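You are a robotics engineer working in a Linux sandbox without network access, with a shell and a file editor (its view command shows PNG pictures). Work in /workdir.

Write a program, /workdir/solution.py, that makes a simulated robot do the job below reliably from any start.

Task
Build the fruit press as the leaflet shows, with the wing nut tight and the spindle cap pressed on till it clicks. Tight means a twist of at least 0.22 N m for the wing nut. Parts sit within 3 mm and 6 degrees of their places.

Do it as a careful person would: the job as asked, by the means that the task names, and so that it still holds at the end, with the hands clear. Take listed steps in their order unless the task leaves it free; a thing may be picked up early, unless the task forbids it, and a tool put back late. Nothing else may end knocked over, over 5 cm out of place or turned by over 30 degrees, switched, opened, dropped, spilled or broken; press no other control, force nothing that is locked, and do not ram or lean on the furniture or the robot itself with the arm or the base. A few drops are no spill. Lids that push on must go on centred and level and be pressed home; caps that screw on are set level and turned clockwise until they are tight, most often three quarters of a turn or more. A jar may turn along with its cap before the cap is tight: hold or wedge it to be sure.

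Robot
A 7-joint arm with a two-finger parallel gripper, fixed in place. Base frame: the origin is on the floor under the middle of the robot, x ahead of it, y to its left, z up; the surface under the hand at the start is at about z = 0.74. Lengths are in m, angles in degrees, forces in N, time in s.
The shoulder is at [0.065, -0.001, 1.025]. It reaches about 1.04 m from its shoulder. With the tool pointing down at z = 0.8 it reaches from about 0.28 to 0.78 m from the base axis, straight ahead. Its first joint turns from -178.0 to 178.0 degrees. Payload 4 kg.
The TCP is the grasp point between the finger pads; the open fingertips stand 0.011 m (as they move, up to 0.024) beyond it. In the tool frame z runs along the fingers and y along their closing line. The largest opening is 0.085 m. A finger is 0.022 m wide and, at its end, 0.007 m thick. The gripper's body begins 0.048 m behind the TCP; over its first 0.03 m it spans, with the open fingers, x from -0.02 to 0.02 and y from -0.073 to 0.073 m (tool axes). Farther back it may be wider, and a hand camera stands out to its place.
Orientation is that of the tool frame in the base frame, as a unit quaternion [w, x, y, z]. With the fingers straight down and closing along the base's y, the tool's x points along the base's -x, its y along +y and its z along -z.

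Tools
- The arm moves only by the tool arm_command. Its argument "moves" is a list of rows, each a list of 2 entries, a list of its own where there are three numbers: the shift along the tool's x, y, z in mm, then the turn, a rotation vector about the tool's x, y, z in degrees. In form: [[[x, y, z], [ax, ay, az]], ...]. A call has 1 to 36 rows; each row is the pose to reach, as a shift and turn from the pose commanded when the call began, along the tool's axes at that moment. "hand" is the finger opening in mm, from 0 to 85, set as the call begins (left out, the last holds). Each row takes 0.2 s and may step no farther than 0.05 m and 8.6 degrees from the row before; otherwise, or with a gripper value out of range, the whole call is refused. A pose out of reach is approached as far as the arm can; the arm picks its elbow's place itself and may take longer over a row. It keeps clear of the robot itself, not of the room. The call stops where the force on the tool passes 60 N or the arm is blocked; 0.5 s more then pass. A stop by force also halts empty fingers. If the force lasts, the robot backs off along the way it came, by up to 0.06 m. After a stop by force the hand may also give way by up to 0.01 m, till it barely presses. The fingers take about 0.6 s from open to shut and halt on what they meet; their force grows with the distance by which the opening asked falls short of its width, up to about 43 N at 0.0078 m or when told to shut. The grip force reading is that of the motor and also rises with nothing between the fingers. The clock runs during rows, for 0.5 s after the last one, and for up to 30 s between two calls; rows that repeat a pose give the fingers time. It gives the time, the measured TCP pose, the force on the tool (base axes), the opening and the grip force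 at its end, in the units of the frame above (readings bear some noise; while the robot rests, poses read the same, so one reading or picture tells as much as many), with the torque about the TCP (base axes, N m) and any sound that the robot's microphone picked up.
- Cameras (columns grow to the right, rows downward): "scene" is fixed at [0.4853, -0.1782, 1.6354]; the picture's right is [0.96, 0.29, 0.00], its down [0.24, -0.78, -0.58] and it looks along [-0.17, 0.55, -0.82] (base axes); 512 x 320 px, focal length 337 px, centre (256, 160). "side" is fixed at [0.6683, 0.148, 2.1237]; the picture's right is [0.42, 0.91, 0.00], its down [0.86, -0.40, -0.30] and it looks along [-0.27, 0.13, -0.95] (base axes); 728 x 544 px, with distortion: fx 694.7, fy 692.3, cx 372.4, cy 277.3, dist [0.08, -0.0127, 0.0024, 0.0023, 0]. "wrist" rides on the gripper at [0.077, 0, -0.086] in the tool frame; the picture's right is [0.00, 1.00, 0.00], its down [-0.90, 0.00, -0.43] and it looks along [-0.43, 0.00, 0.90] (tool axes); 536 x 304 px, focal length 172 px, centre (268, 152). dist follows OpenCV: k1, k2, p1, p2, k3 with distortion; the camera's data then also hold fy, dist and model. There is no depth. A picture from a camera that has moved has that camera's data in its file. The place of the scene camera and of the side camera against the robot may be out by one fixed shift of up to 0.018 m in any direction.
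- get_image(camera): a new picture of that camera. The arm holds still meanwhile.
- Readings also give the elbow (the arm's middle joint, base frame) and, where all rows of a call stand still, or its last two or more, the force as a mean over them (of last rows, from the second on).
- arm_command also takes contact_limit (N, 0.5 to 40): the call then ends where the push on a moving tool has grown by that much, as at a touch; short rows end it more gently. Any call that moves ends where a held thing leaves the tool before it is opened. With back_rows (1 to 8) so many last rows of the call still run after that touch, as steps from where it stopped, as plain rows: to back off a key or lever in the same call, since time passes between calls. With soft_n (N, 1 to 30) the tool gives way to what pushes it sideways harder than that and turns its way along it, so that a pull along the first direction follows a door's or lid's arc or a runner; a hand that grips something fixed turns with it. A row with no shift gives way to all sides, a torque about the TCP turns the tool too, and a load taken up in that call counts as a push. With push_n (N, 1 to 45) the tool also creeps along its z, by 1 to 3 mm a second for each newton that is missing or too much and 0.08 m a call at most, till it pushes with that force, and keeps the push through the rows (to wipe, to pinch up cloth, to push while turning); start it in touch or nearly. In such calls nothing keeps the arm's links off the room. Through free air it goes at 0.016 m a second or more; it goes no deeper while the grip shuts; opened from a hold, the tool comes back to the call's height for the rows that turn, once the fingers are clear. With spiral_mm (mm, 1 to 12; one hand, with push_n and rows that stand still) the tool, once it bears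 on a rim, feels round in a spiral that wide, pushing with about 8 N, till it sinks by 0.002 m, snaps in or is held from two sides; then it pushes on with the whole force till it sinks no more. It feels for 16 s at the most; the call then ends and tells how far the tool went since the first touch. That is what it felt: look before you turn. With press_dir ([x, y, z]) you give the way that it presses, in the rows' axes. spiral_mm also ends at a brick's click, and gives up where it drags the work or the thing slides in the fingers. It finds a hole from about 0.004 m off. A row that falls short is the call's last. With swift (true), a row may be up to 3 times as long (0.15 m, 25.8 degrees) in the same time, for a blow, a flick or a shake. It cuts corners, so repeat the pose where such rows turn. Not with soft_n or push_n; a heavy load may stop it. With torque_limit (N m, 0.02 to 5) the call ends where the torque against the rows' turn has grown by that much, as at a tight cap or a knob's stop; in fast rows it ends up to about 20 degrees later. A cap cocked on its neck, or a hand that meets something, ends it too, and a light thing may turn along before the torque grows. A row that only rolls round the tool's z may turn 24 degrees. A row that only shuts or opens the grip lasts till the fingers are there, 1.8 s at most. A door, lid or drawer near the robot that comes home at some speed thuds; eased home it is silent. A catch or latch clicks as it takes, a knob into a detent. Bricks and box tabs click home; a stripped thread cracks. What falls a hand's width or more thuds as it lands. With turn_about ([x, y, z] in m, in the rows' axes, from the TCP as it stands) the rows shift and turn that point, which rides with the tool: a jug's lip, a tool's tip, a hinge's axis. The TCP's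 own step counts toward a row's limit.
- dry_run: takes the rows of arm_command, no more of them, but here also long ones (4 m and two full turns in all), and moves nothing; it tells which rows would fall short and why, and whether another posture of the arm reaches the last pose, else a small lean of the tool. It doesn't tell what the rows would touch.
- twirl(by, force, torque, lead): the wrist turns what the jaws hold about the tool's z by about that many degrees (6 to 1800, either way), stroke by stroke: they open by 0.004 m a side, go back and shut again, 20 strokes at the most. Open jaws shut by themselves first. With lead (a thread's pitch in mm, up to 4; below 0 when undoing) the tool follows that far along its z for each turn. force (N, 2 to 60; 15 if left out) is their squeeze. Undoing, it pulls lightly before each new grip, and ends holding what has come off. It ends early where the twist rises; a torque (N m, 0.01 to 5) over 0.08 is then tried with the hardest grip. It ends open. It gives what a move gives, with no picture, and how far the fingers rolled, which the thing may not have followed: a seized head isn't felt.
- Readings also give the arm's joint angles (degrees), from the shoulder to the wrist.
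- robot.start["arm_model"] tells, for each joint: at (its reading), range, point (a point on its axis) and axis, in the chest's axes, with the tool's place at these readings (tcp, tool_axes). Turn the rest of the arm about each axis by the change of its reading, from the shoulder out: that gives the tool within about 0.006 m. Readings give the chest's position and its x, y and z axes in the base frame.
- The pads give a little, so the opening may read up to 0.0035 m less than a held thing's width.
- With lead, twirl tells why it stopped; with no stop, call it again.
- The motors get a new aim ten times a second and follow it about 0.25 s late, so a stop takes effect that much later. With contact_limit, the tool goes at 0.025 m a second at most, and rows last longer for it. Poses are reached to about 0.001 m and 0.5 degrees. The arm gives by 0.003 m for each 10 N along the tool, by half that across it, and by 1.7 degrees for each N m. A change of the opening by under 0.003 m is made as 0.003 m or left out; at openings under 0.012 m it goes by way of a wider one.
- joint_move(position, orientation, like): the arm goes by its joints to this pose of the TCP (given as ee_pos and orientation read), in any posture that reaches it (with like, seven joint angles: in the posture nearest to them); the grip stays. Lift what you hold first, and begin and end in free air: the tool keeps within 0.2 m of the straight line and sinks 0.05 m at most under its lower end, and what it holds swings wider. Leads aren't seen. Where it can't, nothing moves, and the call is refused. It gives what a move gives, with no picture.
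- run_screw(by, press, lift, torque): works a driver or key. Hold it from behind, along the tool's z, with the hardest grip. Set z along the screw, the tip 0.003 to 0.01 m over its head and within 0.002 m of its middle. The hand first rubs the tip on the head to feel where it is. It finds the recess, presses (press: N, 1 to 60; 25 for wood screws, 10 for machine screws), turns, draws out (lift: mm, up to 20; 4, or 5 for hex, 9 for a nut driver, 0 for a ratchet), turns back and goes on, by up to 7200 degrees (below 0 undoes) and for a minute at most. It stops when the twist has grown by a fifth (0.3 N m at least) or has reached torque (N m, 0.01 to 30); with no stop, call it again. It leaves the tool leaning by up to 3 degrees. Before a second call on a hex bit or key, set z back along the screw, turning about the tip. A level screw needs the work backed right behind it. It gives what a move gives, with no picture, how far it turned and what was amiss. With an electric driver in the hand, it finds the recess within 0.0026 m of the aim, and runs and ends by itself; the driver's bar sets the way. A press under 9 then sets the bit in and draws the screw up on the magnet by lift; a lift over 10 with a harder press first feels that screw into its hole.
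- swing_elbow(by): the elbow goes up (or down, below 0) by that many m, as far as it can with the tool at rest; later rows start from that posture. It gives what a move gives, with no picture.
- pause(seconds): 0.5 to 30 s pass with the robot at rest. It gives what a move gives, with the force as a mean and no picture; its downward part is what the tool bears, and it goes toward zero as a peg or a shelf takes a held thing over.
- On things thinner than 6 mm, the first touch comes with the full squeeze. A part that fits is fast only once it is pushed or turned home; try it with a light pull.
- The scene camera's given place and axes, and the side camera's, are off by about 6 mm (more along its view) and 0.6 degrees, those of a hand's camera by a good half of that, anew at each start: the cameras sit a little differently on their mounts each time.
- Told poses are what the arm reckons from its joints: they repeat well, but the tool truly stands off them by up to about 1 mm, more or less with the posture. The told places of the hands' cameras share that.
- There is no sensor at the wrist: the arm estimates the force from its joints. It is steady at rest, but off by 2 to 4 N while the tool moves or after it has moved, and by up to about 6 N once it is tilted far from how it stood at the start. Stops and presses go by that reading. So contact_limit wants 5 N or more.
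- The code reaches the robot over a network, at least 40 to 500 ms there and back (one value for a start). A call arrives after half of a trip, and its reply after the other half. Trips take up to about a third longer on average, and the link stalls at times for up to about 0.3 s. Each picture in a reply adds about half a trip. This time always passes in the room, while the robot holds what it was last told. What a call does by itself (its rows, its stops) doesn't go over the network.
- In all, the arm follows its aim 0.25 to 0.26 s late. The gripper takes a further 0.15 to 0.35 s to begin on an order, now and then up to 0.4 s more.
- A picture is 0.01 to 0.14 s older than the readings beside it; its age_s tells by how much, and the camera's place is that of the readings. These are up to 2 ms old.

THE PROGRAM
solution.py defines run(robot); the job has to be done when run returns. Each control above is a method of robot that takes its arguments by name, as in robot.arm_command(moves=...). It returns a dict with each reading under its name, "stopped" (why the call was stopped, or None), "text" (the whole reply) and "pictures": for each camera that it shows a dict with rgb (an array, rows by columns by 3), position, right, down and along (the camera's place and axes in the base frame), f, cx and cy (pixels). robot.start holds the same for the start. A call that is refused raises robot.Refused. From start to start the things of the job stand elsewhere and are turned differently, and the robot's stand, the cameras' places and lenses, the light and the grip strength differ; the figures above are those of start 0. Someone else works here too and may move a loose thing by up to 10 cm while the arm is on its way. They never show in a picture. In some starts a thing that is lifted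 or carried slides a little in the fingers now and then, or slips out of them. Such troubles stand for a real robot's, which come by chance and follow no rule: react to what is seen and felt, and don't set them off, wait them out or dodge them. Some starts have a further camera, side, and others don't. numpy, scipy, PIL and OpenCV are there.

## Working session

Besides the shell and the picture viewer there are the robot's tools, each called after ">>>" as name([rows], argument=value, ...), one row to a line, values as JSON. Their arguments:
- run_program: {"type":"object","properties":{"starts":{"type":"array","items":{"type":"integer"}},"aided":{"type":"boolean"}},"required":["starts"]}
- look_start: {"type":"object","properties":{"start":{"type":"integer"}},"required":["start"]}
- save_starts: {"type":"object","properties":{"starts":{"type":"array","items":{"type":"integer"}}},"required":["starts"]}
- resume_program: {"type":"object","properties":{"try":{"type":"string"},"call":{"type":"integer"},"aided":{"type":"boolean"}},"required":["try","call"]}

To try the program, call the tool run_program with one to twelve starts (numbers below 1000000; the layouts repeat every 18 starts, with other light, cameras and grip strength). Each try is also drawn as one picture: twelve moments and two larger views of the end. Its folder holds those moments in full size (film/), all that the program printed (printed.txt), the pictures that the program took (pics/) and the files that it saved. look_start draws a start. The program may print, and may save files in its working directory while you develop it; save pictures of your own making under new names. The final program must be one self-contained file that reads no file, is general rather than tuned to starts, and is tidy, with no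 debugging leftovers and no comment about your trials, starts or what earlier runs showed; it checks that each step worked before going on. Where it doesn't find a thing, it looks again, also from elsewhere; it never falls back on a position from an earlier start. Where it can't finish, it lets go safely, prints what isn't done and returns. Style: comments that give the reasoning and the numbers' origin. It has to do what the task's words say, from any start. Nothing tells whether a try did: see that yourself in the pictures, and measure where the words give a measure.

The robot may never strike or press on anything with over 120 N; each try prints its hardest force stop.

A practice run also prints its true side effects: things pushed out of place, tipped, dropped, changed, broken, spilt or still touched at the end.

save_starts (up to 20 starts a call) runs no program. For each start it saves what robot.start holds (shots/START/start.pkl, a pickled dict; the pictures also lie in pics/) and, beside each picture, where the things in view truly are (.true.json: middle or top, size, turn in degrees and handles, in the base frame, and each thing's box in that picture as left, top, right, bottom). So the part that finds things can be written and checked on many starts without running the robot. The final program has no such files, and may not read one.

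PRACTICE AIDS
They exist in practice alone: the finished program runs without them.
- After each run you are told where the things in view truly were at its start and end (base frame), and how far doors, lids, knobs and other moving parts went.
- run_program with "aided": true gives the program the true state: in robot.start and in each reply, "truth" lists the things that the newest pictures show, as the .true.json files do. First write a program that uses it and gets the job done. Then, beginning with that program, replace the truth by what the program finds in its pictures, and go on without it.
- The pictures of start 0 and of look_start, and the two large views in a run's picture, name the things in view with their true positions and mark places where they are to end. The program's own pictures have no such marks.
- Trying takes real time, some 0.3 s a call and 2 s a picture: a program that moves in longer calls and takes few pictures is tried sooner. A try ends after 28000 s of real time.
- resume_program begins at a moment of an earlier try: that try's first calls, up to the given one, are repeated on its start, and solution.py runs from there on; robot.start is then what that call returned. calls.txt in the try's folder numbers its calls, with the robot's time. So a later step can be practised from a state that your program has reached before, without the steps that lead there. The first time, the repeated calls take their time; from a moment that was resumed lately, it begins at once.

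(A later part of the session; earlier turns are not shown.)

```bash
cd /workdir && cat src/p3*
```

```text
# --------------------------------------------------------------------------------------- vision

def ramp(v, zero, one):
    return np.clip((v - zero) / (one - zero), 0, 1)


def colour_maps(rgb):
    """How much each pixel looks like each material, from 0 to 1.

    Light and colour cast vary, so colours are log ratios against the bench's wood.  The limits
    lie midway between what the materials and the bench show.
    """
    log = np.log(cv2.GaussianBlur(rgb.astype(np.float32), (0, 0), 0.6) + 8)
    tones = np.stack([log[..., 0] - log[..., 1], log[..., 1] - log[..., 2], log[..., 1]], -1)
    orange = (abs(tones - (0.29, 0.6, 5.0)) < (0.17, 0.3, 0.8)).all(-1)
    bench = np.median(tones[orange], 0) if orange.sum() > 3000 else (0.29, 0.45, 5.0)
    red, yellow, light = np.moveaxis(tones - bench, -1, 0)
    maps = {
        "red": ramp(red - yellow, 0.55, 0.85) * ramp(red, 0.3, 0.45) * ramp(light, -2.6, -2.2),
        "black": np.maximum(ramp(light, -0.5, -0.9) * ramp(red + yellow, 0.15, -0.15), ramp(light, -1.4, -1.8) * ramp(red, 0.5, 0.35)),
        "wood": ramp(red, 0.08, 0.2) * ramp(red, 0.8, 0.6) * ramp(yellow, -0.28, -0.15) * ramp(light, -0.05, -0.35),
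        "pale": ramp(red + yellow, -0.22, -0.38) * ramp(red, -0.08, -0.16) * ramp(light, -0.8, -0.5),
        "yellow": ramp(yellow - 2 * red, 0.25, 0.5) * ramp(yellow, -0.05, 0.15),
        "bench": ramp(np.hypot(red, 0.7 * yellow), 0.24, 0.14) * ramp(light, -1.0, -0.6),
    }
    maps["brass"] = np.maximum(maps["yellow"], ramp(red, -0.12, -0.2) * ramp(light, 0.15, 0.35))   # it may gleam
    return {name: m.astype(np.float32) for name, m in maps.items()}


def sample(image, uv, method=cv2.INTER_LINEAR):
    """The image's values at any array of pixel positions; 0 outside it."""
    flat = uv.reshape(-1, 2).astype(np.float32)
    rows = np.pad(flat, ((0, -len(flat) % 1024), (0, 0))).reshape(-1, 1024, 2)
    values = cv2.remap(image, rows, None, method)
    return values.reshape(-1, *image.shape[2:])[:len(flat)].reshape(uv.shape[:-1] + image.shape[2:])


class View:
    """One picture of the wrist camera, with where the camera and the hand were."""

    def __init__(self, picture, tool, gap, mount):
        self.rgb, self.tool, self.gap = np.asarray(picture["rgb"]), tool, gap
        self.told = shift(*picture["position"])
        axes = np.array([picture[k] for k in ("right", "down", "along")], float).T
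        self.told[:3, :3] = Rotation.from_matrix(axes).as_matrix()
        self.focal = np.array([picture["f"], picture.get("fy", picture["f"])])
        self.centre = np.array([picture["cx"], picture["cy"]]) - 0.5   # told from the pixel's corner
        self.linear = ((self.rgb / 255.0) ** 2.2).astype(np.float32)   # edges blur evenly in linear light
        self.colours, self.kept = colour_maps(self.rgb), {}
        self.hand = placed(hand_in_view(gap), tool)
        self.remount(mount)
        self.clear = cv2.erode(self.free_of(self.hand), np.ones((9, 9)), borderValue=0)

    def remount(self, mount):
        """mount: how the camera really sits against where it is told to be."""
        self.pose = self.told @ nudge(mount)
        self.eye = self.pose[:3, 3]

    def project(self, points):
        q = (points - self.eye) @ self.pose[:3, :3]
        return self.focal * q[..., :2] / np.maximum(q[..., 2:], 1e-3) + self.centre

    def rays(self, uv):
        return np.c_[(uv - self.centre) / self.focal, np.ones(len(uv))] @ self.pose[:3, :3].T

    def free_of(self, solids):
        """1 for the pixels outside the solids' outlines, 0 for those inside."""
        free = np.ones(self.rgb.shape[:2], np.float32)
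        for solid in solids:
            corners = solid.surface(0.05)
            corners = corners[(corners - self.eye) @ self.pose[:3, 2] > 0.01]
            if len(corners):
                cv2.fillConvexPoly(free, cv2.convexHull(self.project(corners).round().astype(np.int32)), 0)
        return free

    def probe_map(self, colour, known=()):
        """Per pixel: likeness to the colour, likeness to the bench, and being neither the hand
        nor one of the known solids."""
        free = self.clear * self.free_of(known)
        return np.dstack([self.colours[colour] * free, self.colours["bench"] * free, free])

    def slopes(self):
        """Per pixel, the products xx, xy and yy of the colours' relative slopes."""
        if "slopes" not in self.kept:
            log = np.log(cv2.GaussianBlur(self.linear, (0, 0), 0.8) + 0.01)
            dy, dx = np.gradient(log, axis=(0, 1))
            self.kept["slopes"] = np.dstack([(a * b).mean(2) for a, b in ((dx, dx), (dx, dy), (dy, dy))])
        return self.kept["slopes"]

    def edges(self, solids, around):
        """Points on the solids' edges that this picture shows, and the edges' directions."""
        step = max(0.002, 2.5 * norm(solids[0].at[:3, 3] - self.eye) / self.focal[0])   # some 2.5 px
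        points, along = (np.vstack(a) for a in zip(*[s.edges(self.eye, step) for s in solids]))
        uv = self.project(points)
        keep = ((uv > 6) & (uv < np.array(self.rgb.shape[1::-1]) - 7)).all(1)
        keep &= norm(self.project(points + 0.001 * along) - uv, axis=1) > 0.1   # not seen end-on
        keep[keep] = ~hidden(points[keep], self.eye, solids + around + self.hand)
        return points[keep], along[keep]

    def across(self, points, along):
        uv = self.project(points)
        run = self.project(points + 1e-4 * along) - uv
        return uv, run[:, ::-1] * (-1, 1) / norm(run, axis=1)[:, None]

    def contrast(self, uv, normal, offsets):
        """Relative change of colour over 1.5 px along the normals, at offsets 0.5 px apart."""
        line = np.arange(offsets[0] - 0.75, offsets[-1] + 1, 0.5)[:, None] * normal[:, None] + uv[:, None]
        side = normal[:, None, ::-1] * (-0.6, 0.6)
        profile = sum(sample(self.linear, line + s * side, cv2.INTER_CUBIC) for s in (-1, 1)) / 2
        return norm(profile[:, 3:] - profile[:, :-3], axis=2), norm(profile, axis=2)

    def snap(self, points, along, span):
        """For each edge point, the clearest edge of the picture within span px across it."""
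        uv, normal = self.across(points, along)
        offsets = np.arange(-span - 0.5, span + 0.75, 0.5)
        change, level = self.contrast(uv, normal, offsets)
        before, here, after = change[:, :-2], change[:, 1:-1], change[:, 2:]
        strength = here / (np.maximum(level[:, 1:-4], level[:, 4:-1]) + 0.01) * (here >= before) * (here > after)
        best = (strength * np.exp(-0.5 * (offsets[1:-1] / span) ** 2)).argmax(1)
        a, b, c, strength = (m[np.arange(len(uv)), best] for m in (before, here, after, strength))
        offset = offsets[1:-1][best] + np.clip(0.25 * (a - c) / np.minimum(a - 2 * b + c, -1e-9), -0.5, 0.5)
        # wood grain and noise stay under a contrast of 0.1
        return uv + offset[:, None] * normal, normal, ramp(strength, 0.06, 0.25)


def solve(misses, x, spread, scale):
    """A few steps of robust least squares.  misses(x) gives px errors and their weights; spread
    is how far each unknown is believed to lie from 0, and scale the error that counts as large."""
    for _ in range(3):
        error, weight = misses(x)
        slope = np.stack([(misses(x + 0.01 * d)[0] - error) / 0.01 for d in np.diag(spread) if d.any()], 1)
        weight = weight / (1 + (error / scale) ** 2) / 0.5 ** 2    # an edge point is good to 0.5 px
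        free = spread > 0
        normal = slope.T @ (slope * weight[:, None]) + np.eye(free.sum())
        x = x.copy()
        x[free] -= spread[free] * np.linalg.solve(normal, slope.T @ (weight * error) + x[free] / spread[free])
    error, weight = misses(x)
    return x, np.mean((weight > 0.3) & (abs(error) < 0.7))


def fit(views, shape, T, spread, around=(), pivot=None, spans=(3, 2, 1.5)):
    """Moves a thing from the pose T till its edges lie on the pictures' edges.

    spread tells how far it may be off along and about the axes of the frame pivot.
    Gives the pose and the share of its visible edges that were matched.
    """
    pivot = shift(*T[:3, 3]) if pivot is None else pivot
    local, spread, x, share = inv(pivot) @ T, np.array(spread, float), np.zeros(6), 0.0
    for span in spans:
        now = pivot @ nudge(x) @ local
        matches = []
        for view in views:
            points, along = view.edges(placed(shape, now), list(around))
            if len(points) > 5:
                matches.append((view, carry(inv(now), points), *view.snap(points, along, span)))
        if not matches:
            return T, 0.0

        def misses(x):
            pose = pivot @ nudge(x) @ local
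            error = [((v.project(carry(pose, p)) - uv) * n).sum(1) for v, p, uv, n, _ in matches]
            return np.concatenate(error), np.concatenate([m[4] for m in matches])

        x, share = solve(misses, x, spread, span / 4)
    return pivot @ nudge(x) @ local, share


def align(views, shape, T, tries, around=()):
    """Of the poses in tries, all near T, the one that lays the most edge points on edges.
    It brings a thing close enough for fit()."""
    score = np.zeros(len(tries))
    for view in views:
        points, along = view.edges(placed(shape, T), list(around))
        if len(points) > 5:
            points, along = (a[::1 + len(a) // 150] for a in (points, along))
            normal = view.across(points, along)[1]
            tried = carry(inv(T), points) @ tries[:, :3, :3].transpose(0, 2, 1) + tries[:, None, :3, 3]
            slopes = sample(view.slopes(), view.project(tried))
            energy = (slopes * np.c_[normal[:, 0] ** 2, 2 * normal.prod(1), normal[:, 1] ** 2]).sum(-1)
            strength = np.sqrt(np.maximum(energy, 0))
            score += (strength / (strength + 0.12)).sum(1)
    return tries[score.argmax()] if score.any() else T


def nearby(T, reach, turn=0.0, plane=shift(), pivot=None):
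    """Poses round T: shifts up to reach in the xy plane of the frame plane, with turns up to
    turn about its z through the point pivot."""
    pivot = T[:3, 3] if pivot is None else pivot
    shifts = grid(*[np.linspace(-reach, reach, 13)] * 2) @ plane[:3, :2].T
    tries = np.array([about(pivot, spin(plane[:3, 2], a)) @ T for a in np.linspace(-turn, turn, 13 if turn else 1)])
    tries = np.repeat(tries[:, None], len(shifts), 1)
    tries[..., :3, 3] += shifts
    return tries.reshape(-1, 4, 4)


STAND_MARKS = [socket(s) for s in SLOTS] + [Tube(r, 0.04, SLOT_MOUTH, hollow=True) for r in (0.048, 0.070)]
SPINDLE_END = Tube(0.005, 0.19, SPINDLE_TOP)


def calibrate(views, T):
    """Finds how the camera sits on its mount, and the stand's pose, from views all round it."""
    stand = SHAPES["stand"]
    # At first every view places the stand for itself, as they disagree by the mount's error.
    poses = [align([v], STAND_MARKS, T, nearby(T, 0.010, 6), placed(stand, T)) for v in views]
    poses = [fit([v], STAND_MARKS, P, (0.004,) * 3 + (0, 0, 4), placed(stand, P))[0] for v, P in zip(views, poses)]
    # The mount is stated to be off by some 3 mm and 0.35 degrees.
    spread, x = np.array([0.003] * 3 + [0.4] * 3 + [0.01, 0.01, 0.0003, 0.05, 0.05, 5]), np.zeros(12)
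    for stage, (span, scale) in enumerate(((2, 5), (2, 1), (3, 1), (3, 0.7), (2, 0.5), (1.5, 0.4))):
        # The spindle's end is much nearer than the slots, which tells a shift from a turn.
        marks, matches = STAND_MARKS + [SPINDLE_END] * (stage > 1), []
        for view, pose in zip(views, poses):
            points, along = view.edges(placed(marks, pose), placed(stand, pose))
            if len(points) > 5:
                matches.append((view, carry(inv(pose), points), *view.snap(points, along, span)))

        def misses(x):
            error = []
            for view, points, uv, normal, _ in matches:
                view.remount(x[:6])
                error.append(((view.project(carry(T @ nudge(x[6:]), points)) - uv) * normal).sum(1))
            return np.concatenate(error), np.concatenate([m[4] for m in matches])

        x, share = solve(misses, x, spread, scale)
        poses = [T @ nudge(x[6:])] * len(views)
    return x[:6], poses[0], share


def is_round(shape, T):
    return all(isinstance(s, Tube) for s in shape if s.colour) and tilt_of(T) % 179 < 1


def spot(views, shape, places, lie, known, turns=None):
    """The eight likeliest poses of a thing among places on the bench, by its colour alone.
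    lie is how it rests there."""
    solids = [s for s in placed(shape, lie) if s.colour]
    colour, size = solids[0].colour, max(s.bound + norm(s.at[:2, 3]) for s in solids)
    step = max(0.003, size / 14)
    inside = np.vstack([s.surface(step) for s in solids])
    inside = inside[~hidden(inside, 10 * Z, solids)]
    level = np.median(inside[:, 2])
    beside = grid(*[ticks(-size - 0.02, size + 0.02, step)] * 2, [level])
    away = KDTree(np.vstack([s.surface(0.002) for s in solids])[:, :2]).query(beside[:, :2])[0]
    beside = beside[(away > 0.005) & (away < 0.007 + step)]
    inside, beside = (p[np.random.default_rng(0).permutation(len(p))[:60]] for p in (inside, beside))
    maps = [view.probe_map(colour, known) for view in views]

    def score(places, angle, n):
        total, weights = np.zeros(len(places)), np.zeros(len(places))
        for view, probes in zip(views, maps):
            on, off = (sample(probes, view.project(carry(spin(Z, angle), p[:n]) + places[:, None])).mean(1)
                       for p in (inside, beside))
            sight = view.eye - places
            weight = ramp(on[:, 2], 0.5, 0.9) * (sight[:, 2] / norm(sight, axis=1)) ** 4   # steep views hide least
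            on, off = on / (on[:, 2:] + 1e-6), off / (off[:, 2:] + 1e-6)
            total += weight * (on[:, 0] * (0.6 + 0.4 * off[:, 1]) - 0.7 * off[:, 0])
            weights += weight
        return total / (weights + 0.03)

    if turns is None and not is_round(shape, lie):
        turns = steps(0, 360 if tilt_of(lie) > 1 else 180, np.degrees(0.007 / size))
        middles = [sample(cv2.blur(m[..., 0], (5, 5)), v.project(places + level * Z)) for v, m in zip(views, maps)]
        places = places[np.max(middles, 0) > 0.15]
    turns = np.array([0.0] if turns is None else turns)
    if not len(places):
        return []
    # A few probes at every place first, then all of them where those look promising.
    rough = np.max([score(places, a, 12) for a in turns[::3]], 0)
    places = places[np.argsort(-rough)[:1000]]
    scores = np.array([score(places, a, 60) for a in turns])
    angles, scores, found = turns[scores.argmax(0)], scores.max(0), []
    while len(found) < 8 and scores.max() > 0.1:
        best = scores.argmax()
        found.append(shift(*places[best]) @ spin(Z, angles[best]) @ lie)
        scores[norm(places - places[best], axis=1) < 0.01 + 0.6 * norm(inside[:, :2], axis=1).max()] = 0
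    return found


def likeness(views, shape, T, around=()):
    """How well a thing's outline holds its colour in and leaves it out beside, up to 1."""
    solids = placed(shape, T)
    coloured = [s for s in solids if s.colour]
    skin, tally = np.vstack([s.surface(0.01) for s in coloured]), np.zeros((2, 3))
    before = list(around) + [s for s in solids if not s.colour and s.at[2, 3] > skin[:, 2].max()]
    for view in views:
        uv = view.project(skin)
        low, high = np.maximum(uv.min(0) - 8, 0), np.minimum(uv.max(0) + 8, view.rgb.shape[1::-1])
        if (high - low < 10).any():
            continue
        axes = [np.arange(a, b, 1 + (high - low).max() // 90) for a, b in zip(low, high)]
        uv, size = grid(*axes), [len(a) for a in axes]
        rays, depths = view.rays(uv), norm(skin - view.eye, axis=1)
        rays /= norm(rays, axis=1)[:, None]
        mask = hidden(view.eye + rays * (depths.max() + 0.001), view.eye, coloured).reshape(size).astype(np.uint8)
        inside = cv2.erode(mask, np.ones((2, 2))).ravel() > 0
        beside = (cv2.dilate(mask, np.ones((9, 9))) > cv2.dilate(mask, np.ones((3, 3)))).ravel()
        values = sample(view.probe_map(coloured[0].colour), uv)
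        values[hidden(view.eye + rays * depths.mean(), view.eye, before)] = 0
        tally += values[inside].sum(0), values[beside].sum(0)
    (on, _, seen), (off, bench, near) = tally
    return on / (seen + 10) * (0.7 + 0.3 * bench / (near + 10)) - off / (near + 10)


def settle(views, shape, T, around=(), reach=0.006):
    """Refines the rough pose of a thing on the bench.  Gives the pose and a score: the mean of
    how well its edges and its colours match."""
    size = max(s.bound + norm(s.at[:2, 3]) for s in shape)
    turn = 0 if is_round(shape, T) else min(15, np.degrees(4 * reach / size))
    T = align(views, shape, T, nearby(T, reach, turn), around)
    T, share = fit(views, shape, T, (0.004, 0.004, 0, 0, 0, 4 * bool(turn)), around)
    return T, (share + likeness(views, shape, T, around)) / 2


def find_spout(views, T, around=()):
    """The stand's slots repeat every 30 degrees; its spout tells which way round it is."""
    tray, spout = SHAPES["stand"][:3], SHAPES["stand"][3:4]
    return max((T @ spin(Z, 30 * k) for k in range(12)), key=lambda P: likeness(views, spout, P, placed(tray, P) + list(around)))


def find_leaflet(views, places, turns):
    """The leaflet is too big to be seen whole.  Gives the pose in which the most of its outline
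    is white just inside and not white just outside."""
    face = SHAPES["leaflet"][0]
    rim = grid(ticks(-1, 0.2, 0.15), ticks(-1, 1, 0.15), [0])
    rim = rim[(abs(rim) > 0.99).any(1)]
    inner, outer = (carry(face.at, rim * (face.half + margin)) for margin in (-0.01, 0.01))
    scores = np.zeros((len(turns), len(places)))
    for view in views:
        probes = view.probe_map("pale")
        for row, angle in zip(scores, turns):
            on, off = (sample(probes, view.project(carry(spin(Z, angle), p) + places[:, None])) for p in (inner, outer))
            row += ((on[..., 0] - off[..., 0]) * on[..., 2] * off[..., 2]).sum(1)
    turn, place = np.unravel_index(scores.argmax(), scores.shape)
    return shift(*places[place]) @ spin(Z, turns[turn])
```

```bash
cd /workdir && cat src/p4* src/p5*
```

```text
# ------------------------------------------------------------------------------------------ arm

class Slipped(Exception):
    """The held thing has left the fingers."""


class Stuck(Exception):
    """This attempt at a step cannot go on."""


UPPER_ARM, FOREARM, WRIST_TO_TCP = 0.4208, 0.3143, 0.3095   # from robot.start["arm_model"]
STRETCH, BEND, ROLL = 0.727, 113, 160   # a little inside the limits: 0.735 m, 117 and 175 degrees


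def hand_at(point, heading, pitch=0.0):
    """A pose with the fingers down.  The camera looks toward heading; with pitch the fingers tip
    that way too, and the camera comes lower."""
    return shift(*point) @ spin(Z, heading) @ spin(Y, 180 - pitch)


def heading_and_lean(T):
    lean = tipping(-Z, T[:3, 2])
    return bearing(-(spin(lean, -1) @ T)[:3, 0]), lean


def raised(T, rise):
    return shift(z=rise) @ T


def straight(A, B, step=0.04, turn=8.0):
    """Poses from A (left out) to B, evenly spaced."""
    roll = turn_between(A, B)
    n = max(1, int(np.ceil(max(apart(A, B) / step, norm(roll) / turn))))
    return [shift(*(B - A)[:3, 3] * k / n) @ A @ spin(roll, k / n) for k in range(1, n + 1)]


def thinned(start, path, step=0.045, turn=8.2):
    """As few of a path's closely spaced poses as the limits of a row (0.05 m, 8.6 degrees) allow."""
    rows = [start]
    for here, then in zip(path, path[1:] + [None]):
        if then is None or apart(rows[-1], then) > step or norm(turn_between(rows[-1], then)) > turn:
            rows += straight(rows[-1], here, step, turn)
    return rows[1:]


class Arm:
    """Sends poses to the robot, and knows what it can reach."""

    def __init__(self, robot):
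        self.robot, self.mount, self.heard = robot, np.zeros(6), ""
        model = robot.start["arm_model"]
        self.shoulder = np.add(robot.start["chest position"], model["point"][0][:2] + model["point"][1][2:])
        self.read(robot.start)
        self.aim = self.pose

    def read(self, reply):
        self.pose = shift(*reply["ee_pos"])
        self.pose[:3, :3] = Rotation.from_quat(np.roll(reply["orientation"], -1)).as_matrix()
        self.gap, self.roll = reply["finger_gap"], reply["joint angles"][6]
        self.force, self.torque = np.array(reply["ft_force"]), np.array(reply["ft_torque"])
        self.elbow = np.array(reply["elbow"])
        self.heard += "".join(line for line in reply["text"].splitlines() if line.startswith("heard"))

    def posture(self, T):
        """With the elbow up: the distance from shoulder to wrist, and the last two joints' angles."""
        span = T[:3, 3] - WRIST_TO_TCP * T[:3, 2] - self.shoulder
        stretch = norm(span)
        along = span / stretch
        up = Z - along[2] * along
        cos = np.clip((stretch ** 2 + FOREARM ** 2 - UPPER_ARM ** 2) / (2 * stretch * FOREARM), -1, 1)
        forearm = (cos * along - np.sqrt(1 - cos ** 2) * up / norm(up)) @ T[:3, :3]
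        return stretch, np.degrees(np.arccos(forearm[2])), bearing(forearm)

    def in_reach(self, T, pivot=None):
        """T, with the fingers tipped outward about pivot as far as the arm needs to get there."""
        pivot = T[:3, 3] if pivot is None else pivot
        axis, lean, leaning = np.cross(toward(self.azimuth(T)), Z), 0.0, T
        while lean < 60:
            stretch, bend, _ = self.posture(leaning)
            lack = max((stretch - STRETCH) / 0.006, (bend - BEND) / 3)   # no more than the degrees needed
            if lack <= 0:
                break
            lean += lack + 0.1
            leaning = about(pivot, spin(axis, lean)) @ T
        return leaning

    def azimuth(self, T):
        return bearing(T[:3, 3] - self.shoulder)

    def across(self, A, B):
        """Closely spaced poses from A, near which the hand is, to B.  The hand turns whichever
        way round keeps the last joint off its stops."""
        (first, lean_a), (last, lean_b) = heading_and_lean(A), heading_and_lean(B)
        turn = self.posture(self.in_reach(B))[2] - self.roll + self.azimuth(B) - self.azimuth(A)
        turn += wrap(last - first - turn)
        n = 1 + int(max(apart(A, B) / 0.014, (abs(turn) + norm(lean_b - lean_a)) / 4))
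        return [self.in_reach(shift(*(A + (B - A) * s)[:3, 3]) @ spin(lean_a + (lean_b - lean_a) * s)
                              @ hand_at((0, 0, 0), first + turn * s)) for s in np.arange(1, n + 1) / n]

    def send(self, poses, opening=None, **limits):
        """Runs through the poses.  Tells whether something stopped the hand on the way."""
        if opening is not None:
            limits["hand"] = min(85.0, 1000 * opening)
        for k in range(0, len(poses), 36):
            rows = poses[k:k + 36]
            reply = self.robot.arm_command(
                moves=[[(1000 * (inv(self.aim) @ P)[:3, 3]).tolist(), turn_between(self.aim, P).tolist()] for P in rows], **limits)
            self.read(reply)
            # Rows count from the pose last commanded, which a stop sets to where the hand got.
            cut_short = reply["stopped"] or "out of reach" in reply["text"]
            self.aim = self.pose if cut_short else rows[-1]
            if "left the tool" in (reply["stopped"] or ""):
                raise Slipped
            if reply["stopped"]:
                return True
            if cut_short and poses[k + 36:]:
                return self.send(straight(self.aim, poses[k + 36]) + poses[k + 37:], **limits)
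        return False

    def line(self, T, step=0.04, **limits):
        return self.send(straight(self.aim, T, step), **limits)

    def set_fingers(self, opening):
        self.send([self.aim], opening)

    def rest(self):
        """In free air, later moves count from where the hand really is."""
        self.aim = self.pose

    def look(self):
        reply = self.robot.get_image(camera="wrist")
        return View(reply["pictures"]["wrist"], self.pose, self.gap, self.mount)


# ---------------------------------------------------------------------------- what stands where

class Thing:
    """Something seen.  One that sits in a rack or on the stand moves with that."""

    def __init__(self, name, pose):
        self.name, self.shape = name, SHAPES[name]
        self.put(pose)

    def put(self, pose, on=None):
        self.on, self.local = on, pose if on is None else inv(on.pose) @ pose

    @property
    def pose(self):
        return self.local if self.on is None else self.on.pose @ self.local


@functools.cache
def hand_points(gap_mm):
    """Points on the fingers' ends, and points on the rest of the hand."""
    solids = hand_shape(gap_mm / 1000)
    ends = [solids[k] for k in (0, 1, 6, 7)]
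    return (np.vstack([s.surface(0.003) for s in ends]),
            np.vstack([s.surface(0.016 if s.bound > 0.1 else 0.008) for s in solids if s not in ends]))


def clearance(points, solids, enough=0.02):
    """The least distance of the points from the bench and the solids, if less than enough."""
    low, high = points.min(0), points.max(0)
    least = min(enough, low[2] - BENCH)
    for solid in solids:
        if not solid.hollow and (solid.low < high + least).all() and (solid.high > low - least).all():
            near = points[((points > solid.low - least) & (points < solid.high + least)).all(1)]
            if len(near):
                least = min(least, solid.distance(near).min())
        if least <= 0:
            break
    return least


class Bench:
    """Knows what stands where, keeps that up to date, and moves the hand round it."""

    FOUND = 0.5   # things score 0.55 or more, look-alikes under 0.45

    def __init__(self, arm):
        self.arm, self.things, self.held, self.stand = arm, [], None, None

    def named(self, name):
        return [t for t in self.things if t.name == name]

    def solids(self, *but):
        return [s for t in self.things if t not in but and t is not self.held
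                for s in placed(t.shape, t.pose) if not s.hollow]

    # Moving

    def move(self, goal, opening=None):
        """Up, across at the lowest height that clears everything by 18 mm, and down to goal."""
        arm, solids = self.arm, self.solids()
        points = [p for gap in {arm.gap, opening or arm.gap} for p in hand_points(round(1000 * gap))]
        if self.held:
            points += [s.surface(0.005) for s in placed(self.held.shape, self.held.local)]
        points, start = np.vstack(points), arm.aim
        for height in np.arange(min(max(start[2, 3], goal[2, 3]), 1.2), 1.22, 0.015):
            up, over = (raised(P, max(0, height - P[2, 3])) for P in (start, goal))
            crossing = arm.across(up, over)
            if all(clearance(carry(P, points), solids) > 0.018 for P in crossing):
                break
        rows = [start]
        for leg in (straight(start, up, 0.01), crossing, straight(over, goal, 0.01)):
            leg = [arm.in_reach(P) for P in leg]
            if len(leg) > 1 or apart(rows[-1], leg[0]) + norm(turn_between(rows[-1], leg[0])) > 0.001:
                rows += thinned(rows[-1], leg) + leg[-1:]   # the repeat keeps the arm from cutting the corner
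        if arm.send(rows[1:] or rows, opening):
            raise Stuck("the arm ran into something")

    def look_from(self, eye, heading):
        """A picture of the bench below the point eye."""
        T = hand_at((0, 0, 0), heading, -8)
        self.move(shift(*(eye - carry(T, (0.077, 0, -0.086)))) @ T, 0.085)
        return self.arm.look()

    # Finding

    def sweep(self, radius=0.6):
        """Pictures of all the bench within reach.  They are widest across the camera's heading."""
        azimuths = [5, 27, 49, 71, 93][::1 if bearing(self.arm.pose[:3, 3]) < 49 else -1]
        return [self.look_from(radius * toward(a) + 1.11 * Z, a - 90) for a in azimuths]

    def places(self, step, near=None, within=0.0, but=None):
        """Places on the bench that nothing known covers."""
        places = grid(ticks(-0.3, 1.0, step), ticks(-0.3, 1.0, step), [BENCH])
        places = places[(abs(norm(places[:, :2], axis=1) - 0.65) < 0.35) & (abs(bearing(places.T) - 50) < 65)]
        if near is not None:
            places = places[norm((places - near)[:, :2], axis=1) < within]
        return places[~hidden(places + 0.001 * Z, 100 * Z, self.solids(but))]

    def search(self, name, views, places, but=None, turns=None):
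        """The best pose for such a thing among the places, or None if none is good enough."""
        shape, around = SHAPES[name], self.solids(but)
        found = [settle(views, shape, T, around) for T in spot(views, shape, places, shift(), around, turns)]
        T, score = max(found, key=lambda f: f[1], default=(None, 0))
        if score < self.FOUND:
            return None
        return find_spout(views, T, around) if name == "stand" else T

    def add(self, name, views, places, turns=None):
        """Enters a new thing.  If the views don't show it, more are taken, nearer and farther out."""
        for radius in (None, 0.5, 0.7):
            if radius:
                views += self.sweep(radius)
            T = self.search(name, views, places, turns=turns)
            if T is not None:
                self.things.append(Thing(name, T))
                return self.things[-1]
        raise Stuck(f"the {name} is nowhere to be seen")

    def look_round_stand(self, rolls):
        """Pictures from just over the spindle, with the last joint at these angles."""
        point = self.stand.pose[:3, 3] + (SPINDLE_TOP + 0.035) * Z
        views = []
        for roll in sorted(rolls, reverse=self.arm.roll > 0):
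            self.move(hand_at(point, roll - 180 + self.arm.azimuth(self.stand.pose)), 0.085)
            views.append(self.arm.look())
        return views

    def survey(self):
        """Finds everything, and how the camera sits on its mount."""
        for _ in range(3):
            self.things, views = [], self.sweep()
            self.stand = self.add("stand", views, self.places(0.004), turns=[0])
            views += self.look_round_stand((135, 45, -45, -135))
            near = [v for v in views if norm((v.eye - self.stand.pose[:3, 3])[:2]) < 0.35]
            self.arm.mount, T, share = calibrate(near, self.stand.pose)
            if share > 0.75:   # 0.95 is usual
                break
        else:
            raise Stuck("the pictures of the stand don't agree")
        self.stand.put(T)
        for view in views:
            view.remount(self.arm.mount)
        facing = bearing(T[:3, 3])   # the leaflet stands behind the stand and faces the robot
        places = self.places(0.012, T[:3, 3] + 0.3 * toward(facing), 0.22)
        self.things.append(Thing("leaflet", find_leaflet(views, places, facing + ticks(-30, 30, 3))))
        # Big things first: they hide the small ones, and rule out look-alikes.
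        for name in ("hoop", "rack", "rack", "disc", "plate", "block", "nut", "cap", "collar"):
            thing = self.add(name, views, self.places(0.004))
            for pocket in POCKETS if name == "rack" else ():
                self.things.append(Thing("stave", shift()))
                self.things[-1].put(thing.pose @ pocket, on=thing)

    def follow(self, thing, view):
        """Refits a thing that should be about where it was.  Tells whether it is."""
        around = self.solids(thing)
        if self.held:
            around += placed(self.held.shape, view.tool @ self.held.local)
        if thing.on is None:
            T, score = settle([view], thing.shape, thing.pose, around, 0.004)
        else:
            T, score = fit([view], thing.shape, thing.pose, (0.001, 0.001, 0.001, 1, 1, 2), around)
        if score > self.FOUND:
            thing.put(T, thing.on)
        return score > self.FOUND

    def find_again(self, thing):
        """Looks for a thing that is not where it was: first round that place, then everywhere."""
        was, views = thing.pose[:3, 3], []
        self.things.remove(thing)
        try:
            riders = [t for t in self.things if t.on is thing]
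            self.things = [t for t in self.things if t not in riders]
            azimuth, radius = bearing(was), np.clip(norm(was[:2]), 0.45, 0.68)
            for radius, within in ((radius, 0.16), (0.6, 2), (0.5, 2), (0.7, 2)):
                self.things += [thing] + riders
                views += (self.sweep(radius) if views else
                          [self.look_from(radius * toward(azimuth + a) + 1.07 * Z, azimuth + a - 90) for a in (-12, 0)])
                self.things = [t for t in self.things if t is not thing and t not in riders]
                T = self.search(thing.name, views, self.places(0.004, was, within))
                if T is not None:
                    return thing.put(T)
        finally:
            self.things += [thing] + riders
        raise Stuck(f"the {thing.name} is nowhere to be seen")
```

```bash
cd /workdir && cat src/p6* src/p7*
```

```text
# ------------------------------------------------------------------------------- choosing grips

class Hold:
    """A way to grip a part.  tip is where the middle of the fingertips' lower end comes to lie
    in the part's frame; the fingers close along its y."""

    def __init__(self, width, tip, pitch, heading=0, wider=0.024, cost=0.0):
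        self.width, self.opening, self.cost = width, width + wider, cost
        self.tool = hand_at(tip, heading, pitch) @ shift(z=-fingertip(width))


def axial_holds(width, low, pitches, cost=0.0):
    """Grips across a part's axis, with the pads' lowest corner at the height low."""
    return [Hold(width, (0.014 * np.sin(np.radians(p)), 0, low + 0.011 * abs(np.sin(np.radians(p)))), p, cost=cost * abs(p))
            for p in pitches]


ANY_WAY, BOTH_WAYS = np.arange(0, 360, 15), (0, 180)

# For each part: its grips, the turns about its axis that leave it looking the same, the turns
# it may have in the press, the height of its underside there, and the height at which that
# first meets what it goes into or over.
#   The spindle stands far out of the disc and plate, so the hand takes them aslant, beside it.
#   The staves stand under 6 mm apart on the inside, so the pads keep to their outer part.
PARTS = {
    "disc": (axial_holds(0.024, 0.006, (38, 45)), ANY_WAY, ANY_WAY, 0.042, SPINDLE_TOP),
    "stave": ([Hold(0.022, (0.009 + max(0, 0.0002 * p * side), 0, 0.081), p, 90 - 90 * side, 0.014, 0.06 * abs(p))
               for side in (1, -1) for p in (-24, -18, -14, -10, -5, 0, 5, 10, 14, 18, 24)],
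              BOTH_WAYS, (0,), SLOT_FLOOR, SLOT_MOUTH),
    "hoop": ([Hold(0.016, (0.008 * np.sin(np.radians(p)), y, 0.004 + 0.011 * abs(np.sin(np.radians(p)))), p, wider=0.02,
                   cost=0.01 * abs(p)) for y in (-0.0605, 0.0605) for p in (-28, -20, -10, 0, 10, 20, 28)],
             ANY_WAY, ANY_WAY, 0.124, 0.137),
    "plate": (axial_holds(0.024, 0.062, (30, 38, 45)), ANY_WAY, ANY_WAY, 0.066, SPINDLE_TOP),
    "block": (axial_holds(0.032, 0.003, (-20, -10, -5, 0, 5, 10, 20), 0.03), BOTH_WAYS, BOTH_WAYS, 0.151, SPINDLE_TOP),
    "collar": (axial_holds(0.032, 0.002, (-10, 0, 10, 20), 0.05), ANY_WAY, ANY_WAY, 0.171, SPINDLE_TOP),
    "nut": (axial_holds(0.024, 0.0025, (0,)), BOTH_WAYS, ANY_WAY, 0.191, SPINDLE_TOP),
    "cap": (axial_holds(0.021, 0.0025, (-10, 0, 10, 20), 0.05), ANY_WAY, ANY_WAY, 0.205, SPINDLE_TOP),
}


def awkwardness(arm, T, gaps, solids, guided, rise):
    """The cost of bringing the hand straight down to T from rise above it, with the fingers at
    either of the gaps.  Over the last stretch, guided long, the part cannot lean.
    0 is comfortable; from 10 on, the hand touches something or the arm falls short."""
    def lean(P):
        return norm(turn_between(P, arm.in_reach(P)))

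    _, bend, roll = arm.posture(T)
    cost = 4 * lean(T) + 1.5 * lean(raised(T, guided)) + 0.02 * lean(raised(T, rise))
    cost += 0.5 * max(0, abs(roll) - ROLL + 10) + 0.3 * max(0, 25 - bend)   # a straight wrist swings wildly
    if cost > 60:
        return cost + 100
    path = [arm.in_reach(raised(T, z)) for z in ticks(0, rise, 0.02)]
    ends, rest = (np.vstack([carry(P, hand_points(round(1000 * gap))[k]) for P in path for gap in gaps]) for k in (0, 1))
    return (cost + np.interp(clearance(ends, solids, 0.008), (-0.003, -0.001, 0, 0.008), (40, 10, 1.5, 0))
            + np.interp(clearance(rest, solids), (-0.003, 0.002, 0.005, 0.02), (60, 10, 2, 0)))


class Planner:
    """Chooses how to take a part so that the same grip also suits its place in the press."""

    def __init__(self, bench):
        self.bench, self.arm = bench, bench.arm

    def takings(self, part):
        """Per grip and turn: the cost, and the hand's pose in the part's frame."""
        holds, turns = PARTS[part.name][:2]
        solids, guided = self.bench.solids(part), 0.016 if part.on else 0.002
        poses = [[spin(Z, a) @ hold.tool for a in turns] for hold in holds]
        return [[(hold.cost + awkwardness(self.arm, part.pose @ G, (hold.width, hold.opening), solids, guided, 0.06), G)
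                 for G in row] for hold, row in zip(holds, poses)]

    def placings(self, name, seat):
        """Per grip and turn: the cost, and the part's pose in the stand's frame."""
        holds, _, turns, low, entry = PARTS[name]
        stand, solids = self.bench.stand.pose, self.bench.solids()
        return [[(awkwardness(self.arm, stand @ P @ hold.tool, (hold.width + release(name),), solids, entry - low, entry - low + 0.02), P)
                 for P in (seat @ spin(Z, a) for a in turns)] for hold in holds]

    def pair(self, part, takings, placings):
        """The cheapest grip for both ends: cost, hold, pose in the part's frame, and seat."""
        options = []
        for hold, takes, places in zip(PARTS[part.name][0], takings, placings):
            takes = [(c, G, self.arm.posture(part.pose @ G)[2]) for c, G in takes]
            places = [(c, P, self.arm.posture(self.bench.stand.pose @ P @ hold.tool)[2]) for c, P in places]
            # Of equally good ways, take the one with the least rolling of the wrist.
            options += [(a + b + abs(first - last) / 400 + abs(first - self.arm.roll) / 1000, hold, G, P)
                        for a, G, first in takes for b, P, last in places]
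        return min(options, key=lambda option: option[0])

    def choose(self, part, seat):
        return self.pair(part, self.takings(part), self.placings(part.name, seat))

    def share_out(self, staves, seats):
        """A stave for each of the seats.  Far staves need a leaning hand, which not all slots allow."""
        placings = [self.placings("stave", seat) for seat in seats]
        costs = [[self.pair(stave, takings, p)[0] for p in placings] for stave in staves for takings in [self.takings(stave)]]
        return [staves[k] for k in linear_sum_assignment(np.transpose(costs))[1]]


def release(name):
    """How much the fingers open to let go.  Between staves there is room for the smallest step only."""
    return {"stave": 0.002, "hoop": 0.008}.get(name, 0.012)


# ------------------------------------------------------------------------------------- the work

TOUCH = 9   # N; well over the 2 to 4 N by which the force reading wanders


class Builder:
    def __init__(self, robot):
        self.arm = Arm(robot)
        self.bench = Bench(self.arm)
        self.planner = Planner(self.bench)

    def descend(self, T, rise, force=TOUCH):
        """Comes straight down to T from rise above it.  Tells whether a touch ended that early."""
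        path = [self.arm.in_reach(raised(T, z)) for z in ticks(rise, 0, 0.005)]
        return self.arm.send(straight(self.arm.aim, path[0], 0.005) + path[1:], contact_limit=force)

    def ascend(self, rise):
        start = self.arm.aim
        self.arm.send([self.arm.in_reach(raised(start, z)) for z in ticks(0, rise, 0.012)[1:]])

    def take(self, part, seat):
        """Picks a part up.  Gives the hold, and the part's pose on the stand that suits it."""
        arm, bench = self.arm, self.bench
        for _ in range(6):
            cost, hold, grip, turned = self.planner.choose(part, seat)
            was, goal = part.pose, part.pose @ grip
            top = max(s.high[2] for s in placed(part.shape, was))
            rise = top + 0.02 - carry(goal, hand_points(round(1000 * hold.opening))[0])[:, 2].min()
            bench.move(raised(goal, rise), hold.opening)
            view = arm.look()
            arm.rest()
            if part.on and not bench.follow(part.on, view):
                bench.find_again(part.on)
            elif not bench.follow(part, view):
                bench.find_again(part)
            elif apart(was, part.pose) < 0.008:
                if not self.descend(part.pose @ grip, rise):
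                    arm.set_fingers(0)
                    if abs(arm.gap - hold.width) < 0.004:
                        bench.held = part
                        part.put(inv(hold.tool))
                        self.ascend(0.024)
                        return hold, turned
                    arm.set_fingers(hold.opening)
                self.ascend(rise)
        raise Stuck(f"the {part.name} could not be gripped")

    def follow_held(self, view):
        """Sees how the part lies in the fingers.  It can slide along the pads and turn on them."""
        part, pads = self.bench.held, view.tool @ shift(z=fingertip(view.gap) - 0.007)
        T, share = fit([view], part.shape, view.tool @ part.local, (0.001, 0.0003, 0.001, 0.3, 1, 0.3), pivot=pads)
        part.put(inv(view.tool) @ T)
        return share

    def lower(self, part, seat):
        """Lowers the held part into or over what takes it, till it rests on its seat."""
        arm, bench = self.arm, self.bench
        way = PARTS[part.name][4] - seat[2, 3]

        def home():
            return bench.stand.pose @ seat @ inv(part.local)

        bench.move(raised(home(), way + 0.01))
        for miss in [(0, 0)] * 2 + [0.001 * toward(a)[:2] for a in (0, 180, 90, 270)]:
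            view = arm.look()
            arm.rest()
            self.follow_held(view)
            if not bench.follow(bench.stand, view):
                raise Stuck("the stand has moved")
            goal = shift(*seat[:3, :2] @ miss) @ home()
            arm.line(arm.in_reach(raised(goal, way + 0.003)))
            self.descend(raised(goal, -0.004), way + 0.007)
            short = (inv(bench.stand.pose @ seat) @ arm.pose @ part.local)[2, 3]
            if short < 0.002:
                return
            self.ascend(way + 0.01 - short)
        raise Stuck(f"the {part.name} does not go home")

    def let_go(self, part, hold, seat):
        arm, bench = self.arm, self.bench
        arm.set_fingers(hold.width + release(part.name))
        bench.held = None
        part.put(bench.stand.pose @ seat, on=bench.stand)
        self.ascend(PARTS[part.name][4] - seat[2, 3] + 0.02)

    def is_seated(self, part):
        view = self.arm.look()
        self.bench.follow(self.bench.stand, view)
        T, share = fit([view], part.shape, part.pose, (0.001, 0.001, 0.001, 1, 1, 2), self.bench.solids(part))
        return True

    def screw_down(self, nut):
        """Turns the nut down the thread in half turns, till the twist shows that it is tight."""
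        arm, turned = self.arm, 0.0
        axis = self.bench.stand.pose[:3, 3]

        def upright(turn, sink=0.0):
            return hand_at((*axis[:2], arm.pose[2, 3] - sink), heading_and_lean(arm.pose)[0] - turn)

        def turn(angle, step, **limits):
            start, before = arm.aim, heading_and_lean(arm.pose)[0]
            stopped = arm.send([start @ spin(Z, a) @ shift(z=THREAD * a / 360 * (angle > 0)) for a in ticks(0, angle, step)[1:]], **limits)
            return stopped, (before - heading_and_lean(arm.pose)[0] + 90) % 360 - 90

        def regrip():
            arm.set_fingers(0.07)
            arm.rest()
            back = upright(-180)
            turn(-180, 23)
            arm.line(back)
            arm.set_fingers(0)

        arm.line(upright(0, 0.001))
        for _ in range(40):
            if arm.roll < -20:
                regrip()
            stopped, angle = turn(min(180, arm.roll + ROLL), 20 if turned < 1750 else 8, torque_limit=0.3)
            turned += angle
            for _ in range(8 if stopped else 0):
                if abs(arm.torque[2]) > 0.4:
                    return
                arm.send([arm.aim @ spin(Z, 4)] * 3)
        raise Stuck("the wing nut does not get tight")

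    def press_on(self, cap):
        arm = self.arm
        for _ in range(10):
            if "snap" in arm.heard or arm.force[2] > 32:
                break
            arm.send([raised(arm.aim, -0.0015)] * 2)
        arm.line(raised(arm.pose, 0.001))

    def fit_part(self, part, seat):
        for _ in range(4):
            try:
                hold, turned = self.take(part, seat)
                self.arm.heard = ""
                self.lower(part, turned)
                if part.name == "nut":
                    self.screw_down(part)
                    turned = raised(turned, -0.01)
                if part.name == "cap":
                    self.press_on(part)
                self.let_go(part, hold, turned)
                if self.is_seated(part):
                    return
            except Slipped:
                self.bench.held = None
                part.put(self.arm.pose @ part.local)
                self.arm.rest()
                self.ascend(0.05)
                self.bench.find_again(part)
        raise Stuck(f"the {part.name} could not be fitted")

    def build(self):
        bench = self.bench
        bench.survey()
        for name in PARTS:
            if name == "stave":
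                for stave, slot in zip(self.planner.share_out(bench.named(name), SLOTS), SLOTS):
                    self.fit_part(stave, slot)
            else:
                self.fit_part(bench.named(name)[0], shift(z=PARTS[name][3]))
        self.ascend(0.05)


THREAD = 0.00175


def run(robot):
    builder = Builder(robot)
    try:
        builder.build()
        print("The fruit press is built.")
    except Stuck as trouble:
        print("Not done:", trouble)
```

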